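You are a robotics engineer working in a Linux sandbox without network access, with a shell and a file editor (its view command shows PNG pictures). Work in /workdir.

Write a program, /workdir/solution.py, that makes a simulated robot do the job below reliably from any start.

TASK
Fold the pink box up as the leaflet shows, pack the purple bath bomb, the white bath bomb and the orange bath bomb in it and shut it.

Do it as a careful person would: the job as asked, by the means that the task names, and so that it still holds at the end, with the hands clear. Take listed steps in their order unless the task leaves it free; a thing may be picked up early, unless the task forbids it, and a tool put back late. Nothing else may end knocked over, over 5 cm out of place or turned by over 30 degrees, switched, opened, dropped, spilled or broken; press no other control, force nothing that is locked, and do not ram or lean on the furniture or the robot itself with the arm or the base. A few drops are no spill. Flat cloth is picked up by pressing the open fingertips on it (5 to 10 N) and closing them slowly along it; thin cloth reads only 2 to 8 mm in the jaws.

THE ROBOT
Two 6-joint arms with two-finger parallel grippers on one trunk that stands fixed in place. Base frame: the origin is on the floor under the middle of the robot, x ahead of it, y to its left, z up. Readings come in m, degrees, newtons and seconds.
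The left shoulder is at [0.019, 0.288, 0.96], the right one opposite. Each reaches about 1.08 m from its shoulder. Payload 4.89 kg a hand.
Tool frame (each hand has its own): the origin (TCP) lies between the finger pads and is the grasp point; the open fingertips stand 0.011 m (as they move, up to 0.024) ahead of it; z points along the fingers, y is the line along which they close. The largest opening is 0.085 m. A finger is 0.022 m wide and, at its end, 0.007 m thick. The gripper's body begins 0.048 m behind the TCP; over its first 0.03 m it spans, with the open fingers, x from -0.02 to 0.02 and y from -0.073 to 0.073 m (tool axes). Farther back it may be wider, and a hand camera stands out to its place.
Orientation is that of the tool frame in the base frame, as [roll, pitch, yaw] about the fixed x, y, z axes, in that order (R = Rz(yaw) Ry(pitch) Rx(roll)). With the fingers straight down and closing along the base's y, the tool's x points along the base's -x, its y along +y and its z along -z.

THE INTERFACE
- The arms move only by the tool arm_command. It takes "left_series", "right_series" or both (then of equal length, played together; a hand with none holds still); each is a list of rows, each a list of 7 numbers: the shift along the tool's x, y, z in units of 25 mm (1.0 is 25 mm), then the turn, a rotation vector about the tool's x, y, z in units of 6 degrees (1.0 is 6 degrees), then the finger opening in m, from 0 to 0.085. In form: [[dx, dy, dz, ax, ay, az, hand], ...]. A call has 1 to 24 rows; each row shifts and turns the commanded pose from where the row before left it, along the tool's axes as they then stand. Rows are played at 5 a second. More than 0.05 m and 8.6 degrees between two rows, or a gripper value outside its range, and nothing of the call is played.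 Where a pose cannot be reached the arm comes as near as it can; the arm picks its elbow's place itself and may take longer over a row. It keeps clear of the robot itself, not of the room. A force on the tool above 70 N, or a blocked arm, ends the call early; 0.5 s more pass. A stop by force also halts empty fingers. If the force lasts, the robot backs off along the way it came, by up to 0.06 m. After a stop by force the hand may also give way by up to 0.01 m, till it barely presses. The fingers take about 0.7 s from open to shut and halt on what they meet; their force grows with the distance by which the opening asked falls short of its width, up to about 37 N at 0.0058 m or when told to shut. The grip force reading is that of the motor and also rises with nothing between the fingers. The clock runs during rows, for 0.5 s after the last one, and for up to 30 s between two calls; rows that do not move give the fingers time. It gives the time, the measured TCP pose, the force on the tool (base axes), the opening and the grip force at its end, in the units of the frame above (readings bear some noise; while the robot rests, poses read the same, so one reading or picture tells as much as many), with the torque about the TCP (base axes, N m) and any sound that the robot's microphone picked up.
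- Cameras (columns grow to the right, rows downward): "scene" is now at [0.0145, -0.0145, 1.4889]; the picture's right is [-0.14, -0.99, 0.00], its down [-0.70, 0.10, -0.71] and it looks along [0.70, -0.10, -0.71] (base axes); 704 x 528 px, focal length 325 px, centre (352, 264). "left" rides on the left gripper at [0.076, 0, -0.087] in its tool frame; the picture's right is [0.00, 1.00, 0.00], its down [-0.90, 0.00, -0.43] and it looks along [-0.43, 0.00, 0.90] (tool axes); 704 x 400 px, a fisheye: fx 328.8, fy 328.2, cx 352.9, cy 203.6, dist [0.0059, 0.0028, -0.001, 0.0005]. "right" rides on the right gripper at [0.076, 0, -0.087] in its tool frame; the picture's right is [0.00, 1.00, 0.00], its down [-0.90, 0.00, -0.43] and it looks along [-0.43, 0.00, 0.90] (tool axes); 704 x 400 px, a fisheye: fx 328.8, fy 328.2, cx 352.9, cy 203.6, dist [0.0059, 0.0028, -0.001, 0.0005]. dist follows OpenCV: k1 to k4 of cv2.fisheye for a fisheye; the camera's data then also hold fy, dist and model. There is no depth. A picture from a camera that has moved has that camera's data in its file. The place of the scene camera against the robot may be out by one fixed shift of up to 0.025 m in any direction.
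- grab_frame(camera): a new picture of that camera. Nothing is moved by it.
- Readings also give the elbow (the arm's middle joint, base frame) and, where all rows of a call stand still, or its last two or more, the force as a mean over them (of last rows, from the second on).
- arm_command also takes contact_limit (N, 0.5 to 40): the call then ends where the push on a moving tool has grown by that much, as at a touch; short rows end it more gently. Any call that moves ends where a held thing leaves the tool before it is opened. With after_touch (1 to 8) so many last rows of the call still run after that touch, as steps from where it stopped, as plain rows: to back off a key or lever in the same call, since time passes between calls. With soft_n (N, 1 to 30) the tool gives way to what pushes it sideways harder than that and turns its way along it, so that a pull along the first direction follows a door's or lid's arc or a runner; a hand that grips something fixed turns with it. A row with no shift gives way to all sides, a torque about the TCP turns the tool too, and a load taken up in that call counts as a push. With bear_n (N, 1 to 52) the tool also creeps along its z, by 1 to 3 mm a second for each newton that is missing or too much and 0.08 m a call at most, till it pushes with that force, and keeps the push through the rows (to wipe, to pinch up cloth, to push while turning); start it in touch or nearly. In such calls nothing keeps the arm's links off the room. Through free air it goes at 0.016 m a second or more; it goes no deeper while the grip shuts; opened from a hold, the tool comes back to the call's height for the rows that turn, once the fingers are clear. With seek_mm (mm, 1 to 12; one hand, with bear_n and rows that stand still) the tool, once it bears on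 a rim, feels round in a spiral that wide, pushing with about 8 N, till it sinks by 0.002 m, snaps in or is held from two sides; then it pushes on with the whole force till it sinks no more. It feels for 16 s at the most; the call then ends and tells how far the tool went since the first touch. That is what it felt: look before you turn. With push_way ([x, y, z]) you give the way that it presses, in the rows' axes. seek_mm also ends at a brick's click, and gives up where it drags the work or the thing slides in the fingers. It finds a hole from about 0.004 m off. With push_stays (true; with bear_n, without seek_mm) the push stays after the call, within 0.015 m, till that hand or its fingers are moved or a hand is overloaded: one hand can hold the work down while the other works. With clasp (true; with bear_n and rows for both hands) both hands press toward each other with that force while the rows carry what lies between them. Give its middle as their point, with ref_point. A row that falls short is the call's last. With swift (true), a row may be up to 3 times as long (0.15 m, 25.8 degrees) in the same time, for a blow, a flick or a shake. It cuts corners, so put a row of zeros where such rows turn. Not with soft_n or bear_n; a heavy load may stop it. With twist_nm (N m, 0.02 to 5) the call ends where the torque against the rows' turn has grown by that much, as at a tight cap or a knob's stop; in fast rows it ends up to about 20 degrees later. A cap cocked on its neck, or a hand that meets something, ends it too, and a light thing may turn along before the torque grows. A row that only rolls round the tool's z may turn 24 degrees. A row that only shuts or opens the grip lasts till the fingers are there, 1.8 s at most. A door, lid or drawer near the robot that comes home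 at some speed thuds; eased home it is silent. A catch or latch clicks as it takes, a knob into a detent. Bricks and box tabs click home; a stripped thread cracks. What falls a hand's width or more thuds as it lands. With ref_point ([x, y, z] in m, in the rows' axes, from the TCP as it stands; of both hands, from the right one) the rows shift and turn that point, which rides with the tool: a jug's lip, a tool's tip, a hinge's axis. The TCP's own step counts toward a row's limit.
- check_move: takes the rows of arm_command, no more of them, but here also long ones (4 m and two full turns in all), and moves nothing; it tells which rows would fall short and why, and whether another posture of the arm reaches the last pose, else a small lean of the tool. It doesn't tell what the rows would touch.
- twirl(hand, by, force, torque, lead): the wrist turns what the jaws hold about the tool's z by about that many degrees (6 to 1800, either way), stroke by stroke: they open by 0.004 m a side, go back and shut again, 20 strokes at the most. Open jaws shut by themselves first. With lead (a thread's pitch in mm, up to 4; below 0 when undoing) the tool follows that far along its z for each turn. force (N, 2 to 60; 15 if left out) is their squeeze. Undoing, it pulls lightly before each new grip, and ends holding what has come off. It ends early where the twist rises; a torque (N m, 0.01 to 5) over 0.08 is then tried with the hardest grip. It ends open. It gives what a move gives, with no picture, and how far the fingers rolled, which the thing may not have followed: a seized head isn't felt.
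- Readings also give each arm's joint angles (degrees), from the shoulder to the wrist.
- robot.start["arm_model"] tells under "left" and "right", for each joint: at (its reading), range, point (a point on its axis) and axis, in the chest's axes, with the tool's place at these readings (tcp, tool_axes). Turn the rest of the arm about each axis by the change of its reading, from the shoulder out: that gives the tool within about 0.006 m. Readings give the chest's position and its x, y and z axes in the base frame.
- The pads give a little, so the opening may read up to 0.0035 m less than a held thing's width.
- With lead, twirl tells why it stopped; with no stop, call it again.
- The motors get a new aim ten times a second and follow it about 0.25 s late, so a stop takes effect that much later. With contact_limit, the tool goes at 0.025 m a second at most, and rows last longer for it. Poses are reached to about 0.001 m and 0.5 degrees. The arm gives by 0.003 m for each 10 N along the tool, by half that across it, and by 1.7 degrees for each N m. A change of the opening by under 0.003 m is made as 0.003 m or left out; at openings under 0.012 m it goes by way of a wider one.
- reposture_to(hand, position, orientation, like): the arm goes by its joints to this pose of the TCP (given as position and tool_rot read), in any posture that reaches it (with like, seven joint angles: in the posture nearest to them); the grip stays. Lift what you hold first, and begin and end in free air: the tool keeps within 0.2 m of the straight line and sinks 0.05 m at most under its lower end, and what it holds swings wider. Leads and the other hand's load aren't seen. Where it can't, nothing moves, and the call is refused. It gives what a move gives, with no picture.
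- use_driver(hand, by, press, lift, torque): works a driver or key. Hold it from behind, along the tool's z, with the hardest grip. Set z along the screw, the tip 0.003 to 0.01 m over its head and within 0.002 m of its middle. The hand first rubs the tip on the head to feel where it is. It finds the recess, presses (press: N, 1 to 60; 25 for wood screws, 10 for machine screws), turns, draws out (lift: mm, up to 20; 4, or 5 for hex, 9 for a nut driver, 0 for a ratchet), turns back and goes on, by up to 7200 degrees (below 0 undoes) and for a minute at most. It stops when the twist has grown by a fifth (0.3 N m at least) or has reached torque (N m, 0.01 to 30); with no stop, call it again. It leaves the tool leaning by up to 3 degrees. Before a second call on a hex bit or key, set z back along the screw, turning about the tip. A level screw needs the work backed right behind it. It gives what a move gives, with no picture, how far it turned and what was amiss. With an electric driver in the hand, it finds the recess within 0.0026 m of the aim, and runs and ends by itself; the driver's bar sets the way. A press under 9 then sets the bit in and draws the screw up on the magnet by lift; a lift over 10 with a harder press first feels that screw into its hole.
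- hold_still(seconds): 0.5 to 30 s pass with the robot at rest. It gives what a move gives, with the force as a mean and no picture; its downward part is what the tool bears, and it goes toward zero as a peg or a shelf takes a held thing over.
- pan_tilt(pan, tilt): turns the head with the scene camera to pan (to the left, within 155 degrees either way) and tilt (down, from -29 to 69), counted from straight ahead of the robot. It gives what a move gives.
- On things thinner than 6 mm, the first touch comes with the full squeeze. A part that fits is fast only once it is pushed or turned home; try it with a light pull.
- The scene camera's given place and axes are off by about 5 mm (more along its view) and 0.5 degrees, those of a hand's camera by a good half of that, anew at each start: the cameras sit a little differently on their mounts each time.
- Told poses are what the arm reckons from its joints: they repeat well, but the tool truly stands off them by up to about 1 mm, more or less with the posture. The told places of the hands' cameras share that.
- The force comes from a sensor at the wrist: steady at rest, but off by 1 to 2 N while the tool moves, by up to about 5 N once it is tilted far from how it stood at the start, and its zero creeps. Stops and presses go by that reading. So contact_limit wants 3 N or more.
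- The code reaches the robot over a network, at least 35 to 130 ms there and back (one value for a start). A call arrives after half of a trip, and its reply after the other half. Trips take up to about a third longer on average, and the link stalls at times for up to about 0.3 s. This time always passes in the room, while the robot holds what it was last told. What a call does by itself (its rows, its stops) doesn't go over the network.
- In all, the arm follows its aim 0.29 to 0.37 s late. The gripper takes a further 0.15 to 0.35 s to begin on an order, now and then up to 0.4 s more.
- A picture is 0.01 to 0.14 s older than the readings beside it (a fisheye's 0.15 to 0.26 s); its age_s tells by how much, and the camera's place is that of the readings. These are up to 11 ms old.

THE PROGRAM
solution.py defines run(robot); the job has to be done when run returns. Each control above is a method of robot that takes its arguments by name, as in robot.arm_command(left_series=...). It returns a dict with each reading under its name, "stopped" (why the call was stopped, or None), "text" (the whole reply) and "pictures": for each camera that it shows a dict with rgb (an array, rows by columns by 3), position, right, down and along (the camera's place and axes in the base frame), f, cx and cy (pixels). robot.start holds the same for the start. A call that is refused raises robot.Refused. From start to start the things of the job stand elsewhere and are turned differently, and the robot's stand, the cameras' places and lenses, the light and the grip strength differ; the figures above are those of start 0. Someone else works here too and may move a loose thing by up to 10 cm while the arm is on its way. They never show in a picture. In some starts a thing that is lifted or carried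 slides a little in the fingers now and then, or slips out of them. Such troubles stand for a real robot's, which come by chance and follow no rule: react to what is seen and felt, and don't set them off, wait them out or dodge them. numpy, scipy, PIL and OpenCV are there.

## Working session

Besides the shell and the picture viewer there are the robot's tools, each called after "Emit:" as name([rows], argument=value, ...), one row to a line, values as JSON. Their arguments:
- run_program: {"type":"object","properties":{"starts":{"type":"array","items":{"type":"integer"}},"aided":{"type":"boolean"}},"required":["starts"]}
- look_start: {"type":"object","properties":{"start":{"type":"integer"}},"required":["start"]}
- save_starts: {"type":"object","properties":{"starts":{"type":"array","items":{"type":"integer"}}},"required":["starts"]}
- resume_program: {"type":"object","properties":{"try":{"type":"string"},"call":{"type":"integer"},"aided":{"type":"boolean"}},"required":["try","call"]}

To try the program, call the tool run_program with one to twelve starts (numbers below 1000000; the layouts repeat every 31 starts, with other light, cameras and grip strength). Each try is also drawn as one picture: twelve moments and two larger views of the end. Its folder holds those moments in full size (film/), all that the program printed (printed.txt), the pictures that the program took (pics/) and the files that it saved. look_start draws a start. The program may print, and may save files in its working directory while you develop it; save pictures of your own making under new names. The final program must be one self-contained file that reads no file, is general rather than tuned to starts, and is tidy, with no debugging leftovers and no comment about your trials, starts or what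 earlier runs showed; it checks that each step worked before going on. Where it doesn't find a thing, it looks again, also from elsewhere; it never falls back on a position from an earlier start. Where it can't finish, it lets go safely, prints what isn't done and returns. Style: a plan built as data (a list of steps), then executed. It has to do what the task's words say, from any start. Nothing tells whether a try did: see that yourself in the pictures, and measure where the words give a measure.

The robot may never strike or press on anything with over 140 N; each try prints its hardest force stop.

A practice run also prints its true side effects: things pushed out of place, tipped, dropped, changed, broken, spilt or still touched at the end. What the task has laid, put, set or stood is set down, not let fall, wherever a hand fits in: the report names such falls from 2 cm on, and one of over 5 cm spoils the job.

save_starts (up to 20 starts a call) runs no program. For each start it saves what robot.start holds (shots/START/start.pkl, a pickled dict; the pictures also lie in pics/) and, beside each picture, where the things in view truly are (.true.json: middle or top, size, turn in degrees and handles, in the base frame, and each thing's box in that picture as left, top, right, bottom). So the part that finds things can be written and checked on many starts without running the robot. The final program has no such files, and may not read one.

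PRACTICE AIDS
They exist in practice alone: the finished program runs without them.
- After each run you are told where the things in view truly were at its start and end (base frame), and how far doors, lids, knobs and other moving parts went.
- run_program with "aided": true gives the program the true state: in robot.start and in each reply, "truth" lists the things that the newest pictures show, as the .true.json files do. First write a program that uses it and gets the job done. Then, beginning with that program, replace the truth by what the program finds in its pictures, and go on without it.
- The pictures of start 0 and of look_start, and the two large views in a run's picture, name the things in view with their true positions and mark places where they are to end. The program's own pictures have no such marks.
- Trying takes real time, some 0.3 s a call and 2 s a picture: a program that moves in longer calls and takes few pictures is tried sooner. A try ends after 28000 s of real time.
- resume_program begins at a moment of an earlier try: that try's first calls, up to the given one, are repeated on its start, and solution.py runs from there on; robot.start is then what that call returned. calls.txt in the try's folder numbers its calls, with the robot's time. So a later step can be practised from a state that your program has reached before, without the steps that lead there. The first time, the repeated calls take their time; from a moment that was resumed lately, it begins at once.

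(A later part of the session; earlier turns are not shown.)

View /workdir/v/all0.png

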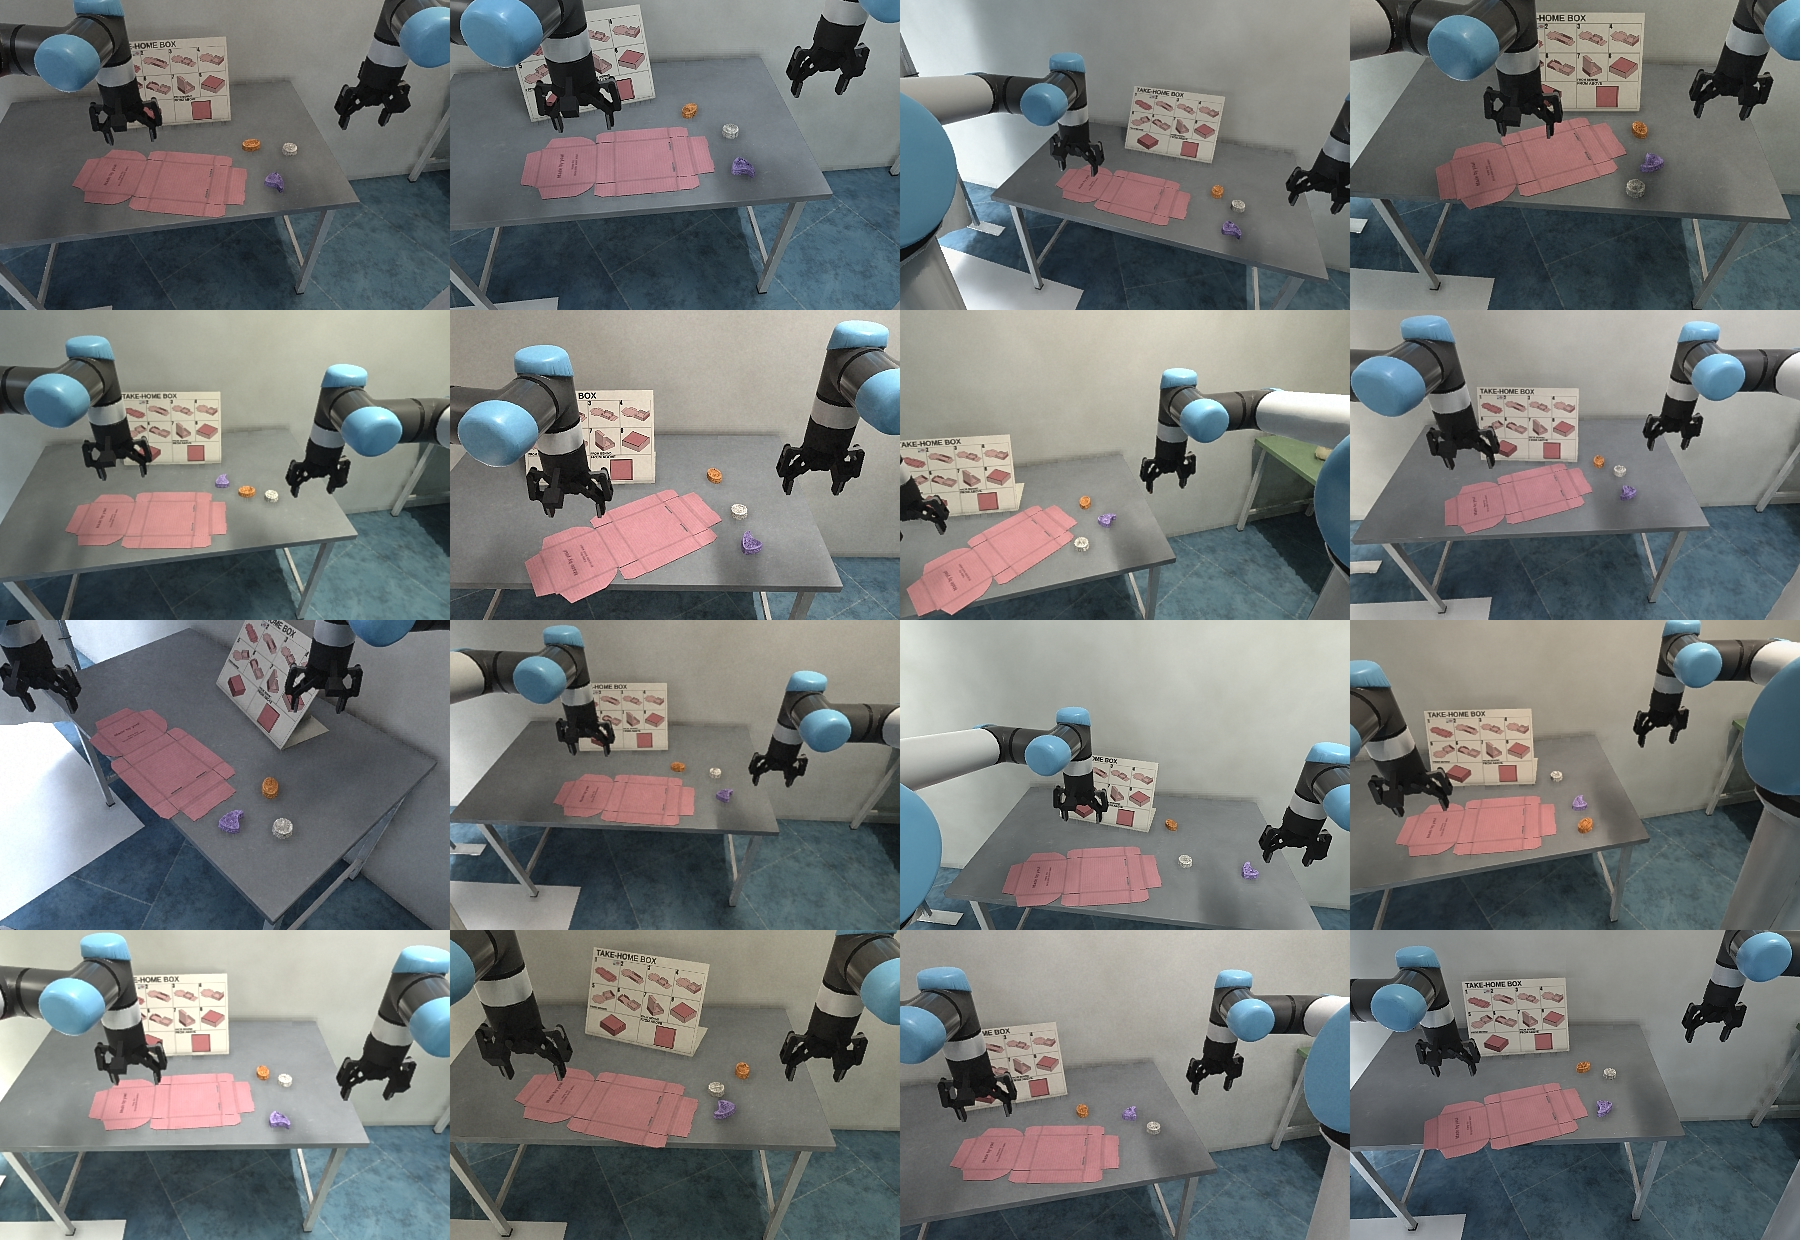

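View /workdir/v/all1.png

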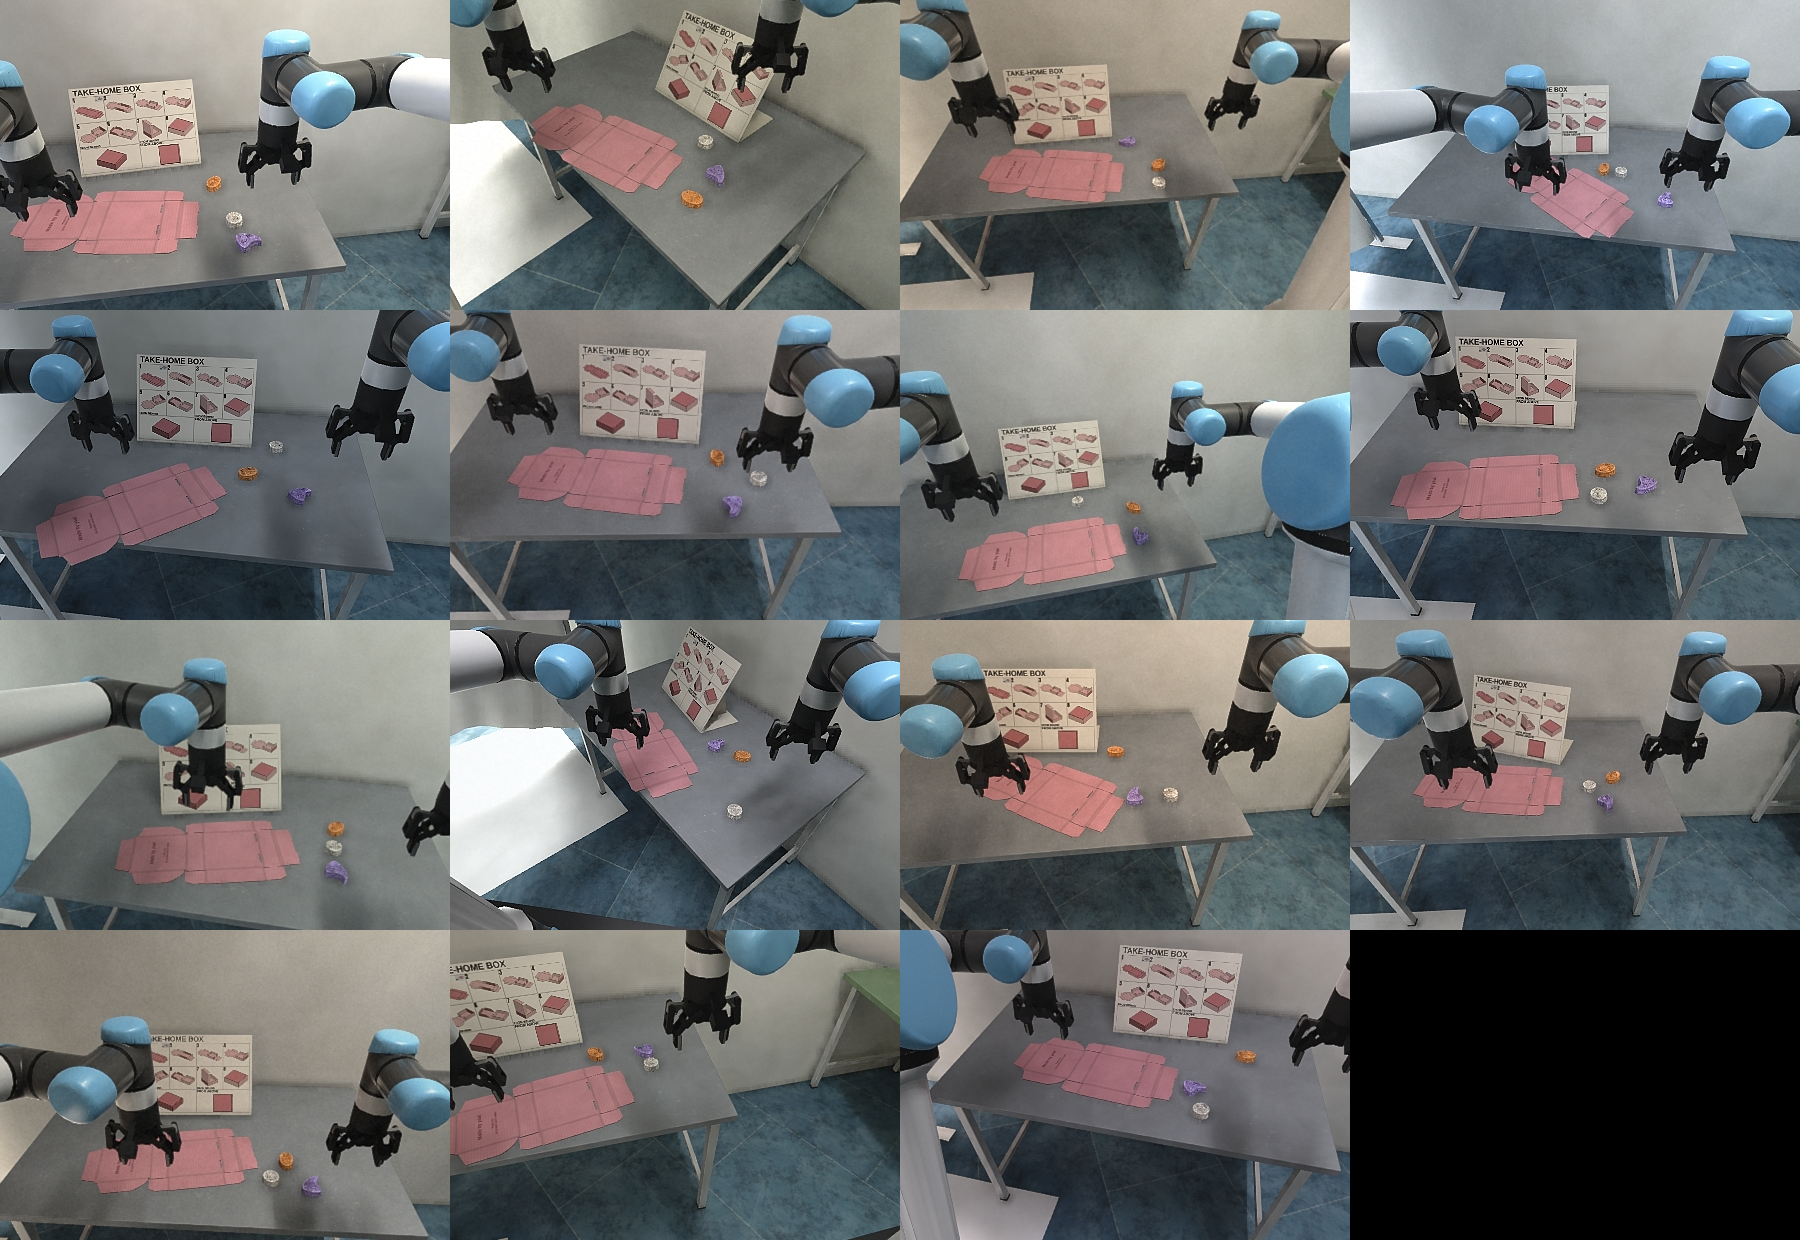

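```bash
cd /workdir; python3 - <<'E'
import json,pickle,numpy as np
np.set_printoptions(precision=4,suppress=True)
A={}
for s in range(31):
    T={}
    for c in ['scene','left','right']:
        for t in json.load(open(f'shots/{s}/pics/000_{c}.true.json'))['things']:
            T[t['name']]=t
    d=pickle.load(open(f'shots/{s}/start.pkl','rb'))
    b=T['pink box']
    y=np.radians(b['yaw']);R=np.array([[np.cos(y),-np.sin(y),0],[np.sin(y),np.cos(y),0],[0,0,1]])
    c=np.array(b['centre'])
    print(s,b['centre'],b['yaw'],[ (k[:3],(R.T@(np.array(t['centre'])-c))[:2].round(2).tolist()) for k,t in T.items() if 'pink' not in k])
    for k,t in T.items():
        if 'pink' in k:
            for f in ['centre','pivot','handles','top']:
                if f in t:
                    A.setdefault((k,f),[]).append(R.T@(np.array(t[f]).ravel()[:3]-c))
            if 'axis' in t: A.setdefault((k,'axis'),[]).append(R.T@np.array(t['axis']))
            if 'shut_open' in t: A.setdefault((k,'so'),[]).append(t['shut_open'])
for k in sorted(A): print(k,len(A[k]),np.mean(A[k],0),np.std(A[k],0))
E
```

```text
0 [0.73, 0.008, 0.741] -15.0 [('pur', [0.02, -0.29]), ('whi', [0.18, -0.34]), ('ora', [0.19, -0.2])]
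1 [0.752, -0.011, 0.741] 1.0 [('pur', [-0.08, -0.28]), ('whi', [0.08, -0.28]), ('ora', [0.2, -0.16])]
2 [0.859, 0.227, 0.741] -2.0 [('pur', [-0.07, -0.36]), ('whi', [0.06, -0.37]), ('ora', [0.12, -0.29])]
3 [0.759, 0.107, 0.741] 25.0 [('pur', [-0.15, -0.23]), ('whi', [-0.21, -0.15]), ('ora', [-0.0, -0.27])]
4 [0.736, 0.061, 0.741] -8.0 [('pur', [0.19, -0.18]), ('whi', [0.1, -0.37]), ('ora', [0.13, -0.28])]
5 [0.76, 0.071, 0.741] 31.0 [('pur', [-0.19, -0.2]), ('whi', [-0.08, -0.25]), ('ora', [0.11, -0.3])]
6 [0.785, 0.145, 0.741] 30.0 [('pur', [-0.15, -0.28]), ('whi', [-0.18, -0.13]), ('ora', [-0.01, -0.29])]
7 [0.77, 0.081, 0.741] 17.0 [('pur', [-0.14, -0.31]), ('whi', [-0.01, -0.34]), ('ora', [0.07, -0.29])]
8 [0.728, 0.19, 0.741] -44.0 [('pur', [-0.0, -0.26]), ('whi', [0.07, -0.37]), ('ora', [0.15, -0.25])]
9 [0.763, 0.135, 0.741] -2.0 [('pur', [0.04, -0.32]), ('whi', [0.17, -0.28]), ('ora', [0.2, -0.12])]
10 [0.724, 0.169, 0.741] 12.0 [('pur', [-0.03, -0.52]), ('whi', [0.03, -0.3]), ('ora', [0.25, -0.3])]
11 [0.748, 0.088, 0.741] -6.0 [('pur', [0.06, -0.29]), ('whi', [0.24, -0.22]), ('ora', [-0.05, -0.3])]
12 [0.818, 0.075, 0.741] 4.0 [('pur', [-0.13, -0.27]), ('whi', [0.06, -0.32]), ('ora', [0.11, -0.25])]
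13 [0.751, 0.161, 0.741] -12.0 [('pur', [0.04, -0.27]), ('whi', [0.12, -0.24]), ('ora', [0.24, -0.31])]
14 [0.794, 0.028, 0.741] -11.0 [('pur', [0.2, -0.24]), ('whi', [0.11, -0.32]), ('ora', [0.21, -0.06])]
15 [0.744, 0.109, 0.741] 15.0 [('pur', [-0.07, -0.25]), ('whi', [0.11, -0.35]), ('ora', [0.18, -0.26])]
16 [0.816, 0.159, 0.741] -7.0 [('pur', [-0.1, -0.34]), ('whi', [-0.02, -0.3]), ('ora', [0.16, -0.24])]
17 [0.78, 0.194, 0.741] -30.0 [('pur', [0.06, -0.32]), ('whi', [0.17, -0.22]), ('ora', [-0.06, -0.3])]
18 [0.772, 0.1, 0.741] -11.0 [('pur', [0.2, -0.2]), ('whi', [-0.03, -0.33]), ('ora', [0.07, -0.33])]
19 [0.783, 0.106, 0.741] -33.0 [('pur', [0.2, -0.25]), ('whi', [0.23, -0.03]), ('ora', [0.2, 0.03])]
20 [0.742, 0.291, 0.741] 35.0 [('pur', [-0.19, -0.39]), ('whi', [0.05, -0.46]), ('ora', [-0.03, -0.3])]
21 [0.779, 0.152, 0.741] -9.0 [('pur', [-0.07, -0.34]), ('whi', [0.05, -0.42]), ('ora', [0.13, -0.29])]
22 [0.741, 0.023, 0.741] 0.0 [('pur', [-0.01, -0.25]), ('whi', [0.24, -0.05]), ('ora', [0.15, -0.27])]
23 [0.771, 0.245, 0.741] 8.0 [('pur', [-0.05, -0.39]), ('whi', [-0.08, -0.25]), ('ora', [0.03, -0.29])]
24 [0.817, 0.117, 0.741] 14.0 [('pur', [-0.12, -0.29]), ('whi', [-0.03, -0.31]), ('ora', [0.06, -0.35])]
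25 [0.778, 0.199, 0.741] -59.0 [('pur', [0.26, -0.04]), ('whi', [0.14, -0.36]), ('ora', [0.31, -0.14])]
26 [0.792, 0.108, 0.741] -33.0 [('pur', [0.1, -0.22]), ('whi', [0.16, -0.32]), ('ora', [0.29, -0.05])]
27 [0.85, 0.187, 0.741] -7.0 [('pur', [-0.06, -0.36]), ('whi', [0.02, -0.3]), ('ora', [0.09, -0.38])]
28 [0.824, 0.124, 0.741] 10.0 [('pur', [-0.17, -0.33]), ('whi', [-0.13, -0.22]), ('ora', [-0.06, -0.29])]
29 [0.735, 0.131, 0.741] 9.0 [('pur', [0.13, -0.3]), ('whi', [0.06, -0.3]), ('ora', [0.18, -0.14])]
30 [0.859, 0.238, 0.741] -4.0 [('pur', [-0.01, -0.26]), ('whi', [-0.1, -0.29]), ('ora', [0.2, -0.4])]
('pink box', 'centre') 31 [0. 0. 0.] [0. 0. 0.]
('pink box back wall', 'axis') 29 [ 1.0002 -0.0019  0.    ] [0.0024 0.0063 0.    ]
('pink box back wall', 'centre') 29 [0.0002 0.1123 0.    ] [0.0007 0.0004 0.    ]
('pink box back wall', 'pivot') 29 [0.0001 0.0867 0.    ] [0.0005 0.0003 0.    ]
('pink box back wall', 'so') 29 [90.  0.] [0. 0.]
('pink box front wall', 'axis') 25 [-1.0001  0.0028  0.    ] [0.0022 0.0054 0.    ]
('pink box front wall', 'centre') 25 [-0.0002 -0.1122  0.    ] [0.0006 0.0003 0.    ]
('pink box front wall', 'pivot') 25 [-0.0002 -0.0864  0.    ] [0.0006 0.0004 0.    ]
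('pink box front wall', 'so') 25 [90.  0.] [0. 0.]
('pink box inner wall', 'axis') 20 [-1.0003  0.0025  0.    ] [0.0024 0.0058 0.    ]
('pink box inner wall', 'centre') 20 [-0.0003 -0.1696  0.    ] [0.0008 0.0004 0.    ]
('pink box inner wall', 'handles') 20 [-0.0003 -0.1867  0.    ] [0.001  0.0004 0.    ]
('pink box inner wall', 'pivot') 20 [-0.0002 -0.1443  0.    ] [0.0006 0.0004 0.    ]
('pink box inner wall', 'so') 20 [90.  0.] [0. 0.]
('pink box inside', 'top') 31 [0.0001 0.0018 0.002 ] [0.0004 0.0004 0.    ]
('pink box left back ear', 'axis') 31 [ 1.0001 -0.0019  0.    ] [0.0024 0.0062 0.    ]
('pink box left back ear', 'centre') 31 [-0.1068  0.112   0.    ] [0.0005 0.0005 0.    ]
('pink box left back ear', 'handles') 31 [-0.0967  0.1339  0.    ] [0.0007 0.0005 0.    ]
('pink box left back ear', 'pivot') 31 [-0.1076  0.0834  0.    ] [0.0006 0.0007 0.    ]
('pink box left back ear', 'so') 31 [90.  0.] [0. 0.]
('pink box left front ear', 'axis') 31 [-1.0001  0.0019  0.    ] [0.0024 0.0062 0.    ]
('pink box left front ear', 'centre') 31 [-0.1071 -0.1124  0.    ] [0.0006 0.0006 0.    ]
('pink box left front ear', 'handles') 31 [-0.0969 -0.1351  0.    ] [0.0007 0.0006 0.    ]
('pink box left front ear', 'pivot') 31 [-0.1078 -0.0831  0.    ] [0.0006 0.0006 0.    ]
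('pink box left front ear', 'so') 31 [90.  0.] [0. 0.]
('pink box left lid wing', 'axis') 29 [0.0019 1.0002 0.    ] [0.0063 0.0024 0.    ]
('pink box left lid wing', 'centre') 29 [-0.0965  0.2227  0.    ] [0.0011 0.0006 0.    ]
('pink box left lid wing', 'handles') 29 [-0.1116  0.2346  0.    ] [0.0011 0.0006 0.    ]
('pink box left lid wing', 'pivot') 29 [-0.0766  0.2194  0.    ] [0.0011 0.0005 0.    ]
('pink box left lid wing', 'so') 29 [90.  0.] [0. 0.]
('pink box left side', 'axis') 31 [0.0019 1.0001 0.    ] [0.0062 0.0024 0.    ]
('pink box left side', 'centre') 31 [-0.1071  0.0001  0.    ] [0.0004 0.0006 0.    ]
('pink box left side', 'pivot') 31 [-0.0814  0.0002  0.    ] [0.0004 0.0006 0.    ]
('pink box left side', 'so') 31 [90.  0.] [0. 0.]
('pink box lid', 'axis') 27 [ 1.0002 -0.0013  0.    ] [0.0022 0.0061 0.    ]
('pink box lid', 'centre') 27 [0.0002 0.2193 0.    ] [0.0009 0.0004 0.    ]
('pink box lid', 'pivot') 27 [0.0002 0.1377 0.    ] [0.0007 0.0004 0.    ]
('pink box lid', 'so') 27 [90.  0.] [0. 0.]
('pink box lid flap', 'axis') 19 [ 1.0001 -0.0013  0.    ] [0.002  0.0067 0.    ]
('pink box lid flap', 'centre') 19 [0.0004 0.3218 0.    ] [0.0015 0.0004 0.    ]
('pink box lid flap', 'handles') 19 [0.0004 0.3357 0.    ] [0.0014 0.0004 0.    ]
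('pink box lid flap', 'pivot') 19 [0.0002 0.3008 0.    ] [0.0013 0.0004 0.    ]
('pink box lid flap', 'so') 19 [90.  0.] [0. 0.]
('pink box right back ear', 'axis') 19 [ 1.0005 -0.0026  0.    ] [0.0018 0.006  0.    ]
('pink box right back ear', 'centre') 19 [0.107  0.1118 0.    ] [0.0005 0.0005 0.    ]
('pink box right back ear', 'handles') 19 [0.103  0.1337 0.    ] [0.0006 0.0005 0.    ]
('pink box right back ear', 'pivot') 19 [0.1079 0.0831 0.    ] [0.0004 0.0006 0.    ]
('pink box right back ear', 'so') 19 [90.  0.] [0. 0.]
('pink box right front ear', 'axis') 5 [-0.9997  0.0008  0.    ] [0.0028 0.007  0.    ]
('pink box right front ear', 'centre') 5 [ 0.1071 -0.1125  0.    ] [0.0007 0.001  0.    ]
('pink box right front ear', 'handles') 5 [ 0.1028 -0.1351  0.    ] [0.0008 0.0009 0.    ]
('pink box right front ear', 'pivot') 5 [ 0.108 -0.083  0.   ] [0.0006 0.0008 0.    ]
('pink box right front ear', 'so') 5 [90.  0.] [0. 0.]
('pink box right lid wing', 'axis') 10 [-0.0016 -1.0007  0.    ] [0.0067 0.0019 0.    ]
('pink box right lid wing', 'centre') 10 [0.097  0.2226 0.    ] [0.001  0.0005 0.    ]
('pink box right lid wing', 'handles') 10 [0.1119 0.2345 0.    ] [0.001  0.0006 0.    ]
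('pink box right lid wing', 'pivot') 10 [0.0771 0.2195 0.    ] [0.0008 0.0006 0.    ]
('pink box right lid wing', 'so') 10 [90.  0.] [0. 0.]
('pink box right side', 'axis') 15 [-0.0012 -1.0006  0.    ] [0.0056 0.0021 0.    ]
('pink box right side', 'centre') 15 [0.1073 0.0002 0.    ] [0.0004 0.0005 0.    ]
('pink box right side', 'pivot') 15 [0.0815 0.0002 0.    ] [0.0004 0.0006 0.    ]
('pink box right side', 'so') 15 [90.  0.] [0. 0.]
('pink box wall top', 'axis') 18 [-1.0002  0.0025  0.    ] [0.0025 0.0061 0.    ]
('pink box wall top', 'centre') 18 [-0.0002 -0.1411  0.    ] [0.0006 0.0003 0.    ]
('pink box wall top', 'pivot') 18 [-0.0003 -0.1374  0.    ] [0.0008 0.0004 0.    ]
('pink box wall top', 'so') 18 [90.  0.] [0. 0.]
```

```bash
cd /workdir; mkdir -p dev; cat > dev/base0.py <<'E'
import numpy as np, cv2, time
from scipy.spatial.transform import Rotation as Rot
np.set_printoptions(precision=4, suppress=True, linewidth=160)

def rpy(a): return Rot.from_euler('xyz', a, degrees=True).as_matrix()
def rot(axis, deg):
    axis=np.asarray(axis,float); return Rot.from_rotvec(axis/np.linalg.norm(axis)*np.radians(deg)).as_matrix()
def frame(z, y):
    z=np.asarray(z,float); z=z/np.linalg.norm(z); y=np.asarray(y,float); y=y-z*(y@z); y/=np.linalg.norm(y)
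    return np.column_stack([np.cross(y,z),y,z])

class Bot:
    def __init__(s, robot):
        s.r=robot; s.last=robot.start
        s.p={h:np.array(s.last[h+'_position']) for h in ('left','right')}
        s.R={h:rpy(s.last[h+'_tool_rot']) for h in ('left','right')}
        s.g={h:min(0.085,s.last[h+'_finger_gap']) for h in ('left','right')}
    def rows(s,h,way,step=0.04,turn=8):
        p,R,g=s.p[h],s.R[h],s.g[h]; out=[]
        for (p1,R1,g1) in way:
            p1=np.asarray(p1,float)
            rv=Rot.from_matrix(R.T@R1).as_rotvec()
            n=max(1,int(np.ceil(max(np.linalg.norm(p1-p)/step,np.degrees(np.linalg.norm(rv))/turn))))
            d=(p1-p)/n; dR=Rot.from_rotvec(rv/n).as_matrix()
            for i in range(n):
                out.append([*(R.T@d/0.025),*(np.degrees(rv/n)/6),g1]); R=R@dR
            p,R,g=p1,R1,g1
        s.p[h],s.R[h],s.g[h]=p,R,g
        return [[float(v) for v in r] for r in out]
    def go(s,h,p,R=None,g=None,step=0.04,**kw):
        R=s.R[h] if R is None else R; g=s.g[h] if g is None else g
        rows=s.rows(h,[(p,R,g)],step)
        for i in range(0,len(rows),24):
            s.last=s.r.arm_command(**{h+'_series':rows[i:i+24]},**kw)
        print(h,'want',np.asarray(p),'got',s.last[h+'_position'],s.last[h+'_tool_rot'],s.last['stopped'])
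        return s.last
E
cat dev/base0.py > solution.py; cat >> solution.py <<'E'
def run(robot):
    b=Bot(robot)
    print([m for m in dir(robot) if not m.startswith('_')])
    def look(h,cam,target,yh=(0,1,0)):
        al=np.array(target,float)-cam; al/=np.linalg.norm(al)
        Rc=frame(al,yh)
        R=Rc@rot([0,1,0],25.5)
        p=np.array(cam)-R@np.array([0.076,0,-0.087])
        r=b.go(h,p,R)
        print(r['text']); print(list(r['pictures'].keys()) if 'pictures' in r else None)
        r=robot.grab_frame(camera=h); print(r['text'], r.keys())
    look('left',np.array([0.76,0.1,1.0]),[1.0,0.08,0.88])
    look('left',np.array([0.80,0.16,0.98]),[1.03,0.16,0.91])
    look('left',np.array([0.80,0.03,0.98]),[1.03,0.03,0.91])
    look('left',np.array([0.70,0.0,0.98]),[0.74,0.0,0.74])
    look('left',np.array([0.74,0.2,0.98]),[0.78,0.2,0.74])
    look('left',np.array([0.66,-0.1,0.90]),[0.71,-0.1,0.74])
E
```

```text
(no output)
```

Emit:
run_program(starts=[0])

```text
start 0: the program ran to its end; ended at 13 s after 12 calls; force stops 0; side effects: none; picture: runs/003_start0/film.png
truly, at the start (base frame, m): pink box middle [0.73, 0.008, 0.741], turned -15.0 degrees; purple bath bomb middle [0.673, -0.277, 0.75], turned 125.0 degrees; pink box inside top [0.73, 0.01, 0.743], turned -15.0 degrees; white bath bomb middle [0.818, -0.364, 0.751], turned 29.0 degrees; orange bath bomb middle [0.861, -0.237, 0.75], turned 94.0 degrees; pink box left back ear middle [0.655, 0.144, 0.741], turned to 0.0 degrees (shut 90.0, open 0.0); pink box left side middle [0.626, 0.036, 0.741], turned to -0.0 degrees (shut 90.0, open 0.0); pink box back wall middle [0.759, 0.116, 0.741], turned to -0.0 degrees (shut 90.0, open 0.0); pink box left lid wing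 middle [0.694, 0.248, 0.741], turned to 0.0 degrees (shut 90.0, open 0.0); pink box left front ear middle [0.597, -0.073, 0.741], turned to -0.0 degrees (shut 90.0, open 0.0); pink box lid middle [0.787, 0.22, 0.741], turned to 0.0 degrees (shut 90.0, open 0.0); pink box front wall middle [0.701, -0.101, 0.741], turned to -0.0 degrees (shut 90.0, open 0.0); pink box wall top middle [0.693, -0.128, 0.741], turned to -0.0 degrees (shut 90.0, open 0.0); pink box right back ear middle [0.862, 0.088, 0.741], turned to 0.0 degrees (shut 90.0, open 0.0); pink box right side middle [0.833, -0.02, 0.741], turned to -0.0 degrees (shut 90.0, open 0.0); pink box inner wall middle [0.686, -0.156, 0.741], turned to -0.0 degrees (shut 90.0, open 0.0)
truly, at the end (base frame, m): pink box middle [0.73, 0.008, 0.741], turned -15.0 degrees; purple bath bomb middle [0.673, -0.277, 0.75], turned 125.0 degrees; pink box inside top [0.73, 0.01, 0.743], turned -15.0 degrees; white bath bomb middle [0.818, -0.364, 0.751], turned 29.0 degrees; orange bath bomb middle [0.861, -0.237, 0.75], turned 94.0 degrees; pink box front wall middle [0.701, -0.101, 0.741], turned to -0.0 degrees (shut 90.0, open 0.0); pink box wall top middle [0.693, -0.128, 0.741], turned to -0.0 degrees (shut 90.0, open 0.0); pink box inner wall middle [0.686, -0.156, 0.741], turned to -0.0 degrees (shut 90.0, open 0.0); pink box right front ear middle [0.804, -0.128, 0.741], turned to -0.0 degrees (shut 90.0, open 0.0); pink box left front ear middle [0.597, -0.073, 0.741], turned to -0.0 degrees (shut 90.0, open 0.0); pink box right side middle [0.833, -0.02, 0.741], turned to -0.0 degrees (shut 90.0, open 0.0); pink box left side middle [0.626, 0.036, 0.741], turned to -0.0 degrees (shut 90.0, open 0.0); pink box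 back wall middle [0.759, 0.116, 0.741], turned to -0.0 degrees (shut 90.0, open 0.0); pink box right back ear middle [0.862, 0.088, 0.741], turned to 0.0 degrees (shut 90.0, open 0.0); pink box left back ear middle [0.655, 0.144, 0.741], turned to 0.0 degrees (shut 90.0, open 0.0); pink box lid middle [0.787, 0.22, 0.741], turned to 0.0 degrees (shut 90.0, open 0.0)
truly, parts that move: pink box left back ear turns from 90 (shut) to 0 (open) degrees: 0 at the start, 0 to 0 on the way, 0 at the end; pink box left side turns from 90 (shut) to 0 (open) degrees: -0 at the start, -0 to -0 on the way, -0 at the end; pink box back wall turns from 90 (shut) to 0 (open) degrees: -0 at the start, -0 to -0 on the way, -0 at the end; pink box left lid wing turns from 90 (shut) to 0 (open) degrees: 0 at the start, 0 to 0 on the way, 0 at the end; pink box left front ear turns from 90 (shut) to 0 (open) degrees: -0 at the start, -0 to -0 on the way, -0 at the end; pink box lid turns from 90 (shut) to 0 (open) degrees: 0 at the start, 0 to 0 on the way, 0 at the end; pink box front wall turns from 90 (shut) to 0 (open) degrees: -0 at the start, -0 to -0 on the way, -0 at the end; pink box wall top turns from 90 (shut) to 0 (open) degrees: -0 at the start, -0 to -0 on the way, -0 at the end
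osition: [0.553, -0.4091, 1.0525]
right_tool_rot: [-180.0, 0.0, -180.0]
right_contact_force: [0.3, 0.2, -0.2]
right_moment: [-0.02, 0.04, 0.02]
right_finger_gap: 0.0851
right_gripper_force: 0.0
right_joint angles: [-14.5, -0.9, 0.0, 104.3, 103.4, 90.0, -14.5]
right_elbow: [0.0551, -0.411, 1.3848]
left joints allow a turn about the tool's z of: [190.0, -150.0]
chest position: [0.0002, -0.0, 0.96]
chest axes: [[1.0, 0.0, -0.0001], [0.0, 1.0, 0.0], [0.0001, 0.0, 1.0]]
head pan, tilt: [-8.2, 45.0]
[]
taken dict_keys(['stopped', 'text', 'taken', 'pictures'])
left want [0.789  0.2    0.8754] got [0.7884, 0.2004, 0.8755] [-179.9, -15.8, 179.9] None
time_s: 9.9
left_position: [0.7884, 0.2004, 0.8755]
left_tool_rot: [-179.9, -15.8, 179.9]
left_contact_force: [-0.7, 0.4, 0.9]
left_moment: [-0.06, -0.1, 0.03]
left_finger_gap: 0.0851
left_gripper_force: 0.1
left_joint angles: [6.1, 51.9, 0.0, 50.9, 87.1, 88.3, 5.7]
left_elbow: [0.3921, 0.3778, 1.2221]
right_position: [0.5532, -0.4087, 1.0526]
right_tool_rot: [-180.0, 0.0, -180.0]
right_contact_force: [-0.2, 0.1, 0.0]
right_moment: [0.02, -0.01, 0.02]
right_finger_gap: 0.0851
right_gripper_force: 0.1
right_joint angles: [-14.5, -0.9, 0.0, 104.3, 103.4, 90.0, -14.5]
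right_elbow: [0.0551, -0.411, 1.3848]
left joints allow a turn about the tool's z of: [180.0, -170.0]
chest position: [0.0001, 0.0001, 0.96]
chest axes: [[1.0, 0.0001, 0.0], [-0.0001, 1.0, 0.0], [0.0, 0.0, 1.0]]
head pan, tilt: [-8.2, 45.0]
[]
taken dict_keys(['stopped', 'text', 'taken', 'pictures'])
left want [ 0.7229 -0.1     0.8031] got [0.723, -0.1001, 0.8032] [179.9, -8.2, 179.9] None
time_s: 12.4
left_position: [0.723, -0.1001, 0.8032]
left_tool_rot: [179.9, -8.2, 179.9]
left_contact_force: [-0.7, 0.1, 0.4]
left_moment: [-0.02, -0.1, 0.03]
left_finger_gap: 0.0851
left_gripper_force: 0.1
left_joint angles: [27.9, 63.5, 0.0, 40.4, 96.6, 86.2, 27.5]
left_elbow: [0.393, 0.236, 1.15]
right_position: [0.5528, -0.4095, 1.0525]
right_tool_rot: [-180.0, 0.0, -180.0]
right_contact_force: [-0.1, 0.1, -0.5]
right_moment: [-0.03, -0.02, 0.01]
right_finger_gap: 0.0851
right_gripper_force: 0.0
right_joint angles: [-14.5, -1.0, 0.0, 104.3, 103.4, 90.0, -14.5]
right_elbow: [0.0551, -0.411, 1.3848]
left joints allow a turn about the tool's z of: [200.0, -140.0]
chest position: [0.0, -0.0001, 0.96]
chest axes: [[1.0, -0.0001, 0.0001], [0.0001, 1.0, 0.0001], [-0.0001, -0.0001, 1.0]]
head pan, tilt: [-8.2, 45.0]
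[]
taken dict_keys(['stopped', 'text', 'taken', 'pictures'])
```

```bash
cd /workdir; ls -R runs/003_start0 | head -70; cat runs/003_start0/calls.txt | cut -c1-200; grep -a want runs/003_start0/printed.txt; head -1 runs/003_start0/printed.txt
```

```text
runs/003_start0:
calls.txt
film
film.png
pics
printed.txt
solution.py

runs/003_start0/film:
00_0s.png
01_0s.png
02_5s.png
03_5s.png
04_5s.png
05_5s.png
06_12s.png
07_12s.png
08_12s.png
09_12s.png
10_13s.png
11_13s.png

runs/003_start0/pics:
000_left.json
000_left.png
000_right.json
000_right.png
000_scene.json
000_scene.png
002_left.json
002_left.png
004_left.json
004_left.png
007_left.json
007_left.png
009_left.json
009_left.png
011_left.json
011_left.png
014_left.json
014_left.png
1 2.1 s arm_command
2 2.3 s grab_frame
3 3.6 s arm_command
4 3.8 s grab_frame
5 5.3 s arm_command
6 5.5 s grab_frame
7 7.8 s arm_command
8 8.0 s grab_frame
9 9.9 s arm_command
10 10.1 s grab_frame
11 12.4 s arm_command
12 12.6 s grab_frame
left want [0.8732 0.0917 0.9782] got [0.8733, 0.0913, 0.9786] [-177.7, 37.6, 177.7] None
left want [0.9155 0.16   0.9774] got [0.9153, 0.1603, 0.9777] [-179.7, 47.6, -180.0] None
left want [0.9155 0.03   0.9774] got [0.9147, 0.0298, 0.9774] [-179.8, 47.5, -180.0] None
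left want [0.749  0.     0.8754] got [0.7483, -0.0001, 0.8753] [179.9, -15.7, 179.9] None
left want [0.789  0.2    0.8754] got [0.7884, 0.2004, 0.8755] [-179.9, -15.8, 179.9] None
left want [ 0.7229 -0.1     0.8031] got [0.723, -0.1001, 0.8032] [179.9, -8.2, 179.9] None
['Refused', 'start']
```

View /workdir/runs/003_start0/film.png

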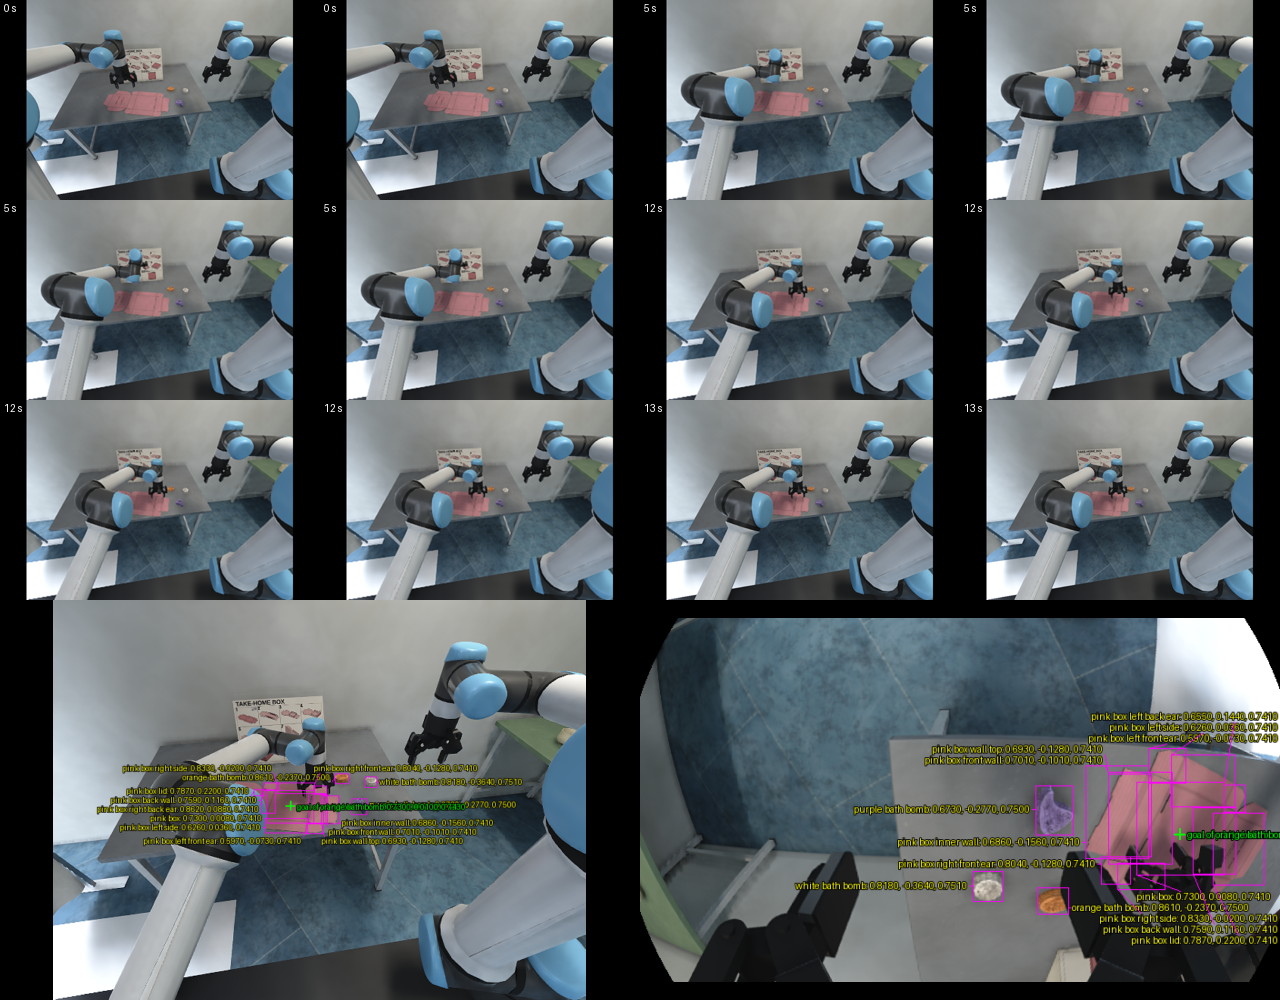

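```bash
cd /workdir; python3 - <<'E'
from PIL import Image
import numpy as np
P='runs/003_start0/pics/'
ims=[np.array(Image.open(P+f'{n}_left.png').rotate(180).resize((1408,800),Image.LANCZOS)) for n in ['002','004','007']]
Image.fromarray(np.vstack(ims[:2])).save('v/leaf.png')
Image.fromarray(ims[2]).save('v/leaf2.png')
ims=[np.array(Image.open(P+f'{n}_left.png').rotate(180)) for n in ['009','011','014','014']]
Image.fromarray(np.vstack([np.hstack(ims[:2]),np.hstack(ims[2:])])).save('v/blank.png')
E
```

```text
(no output)
```

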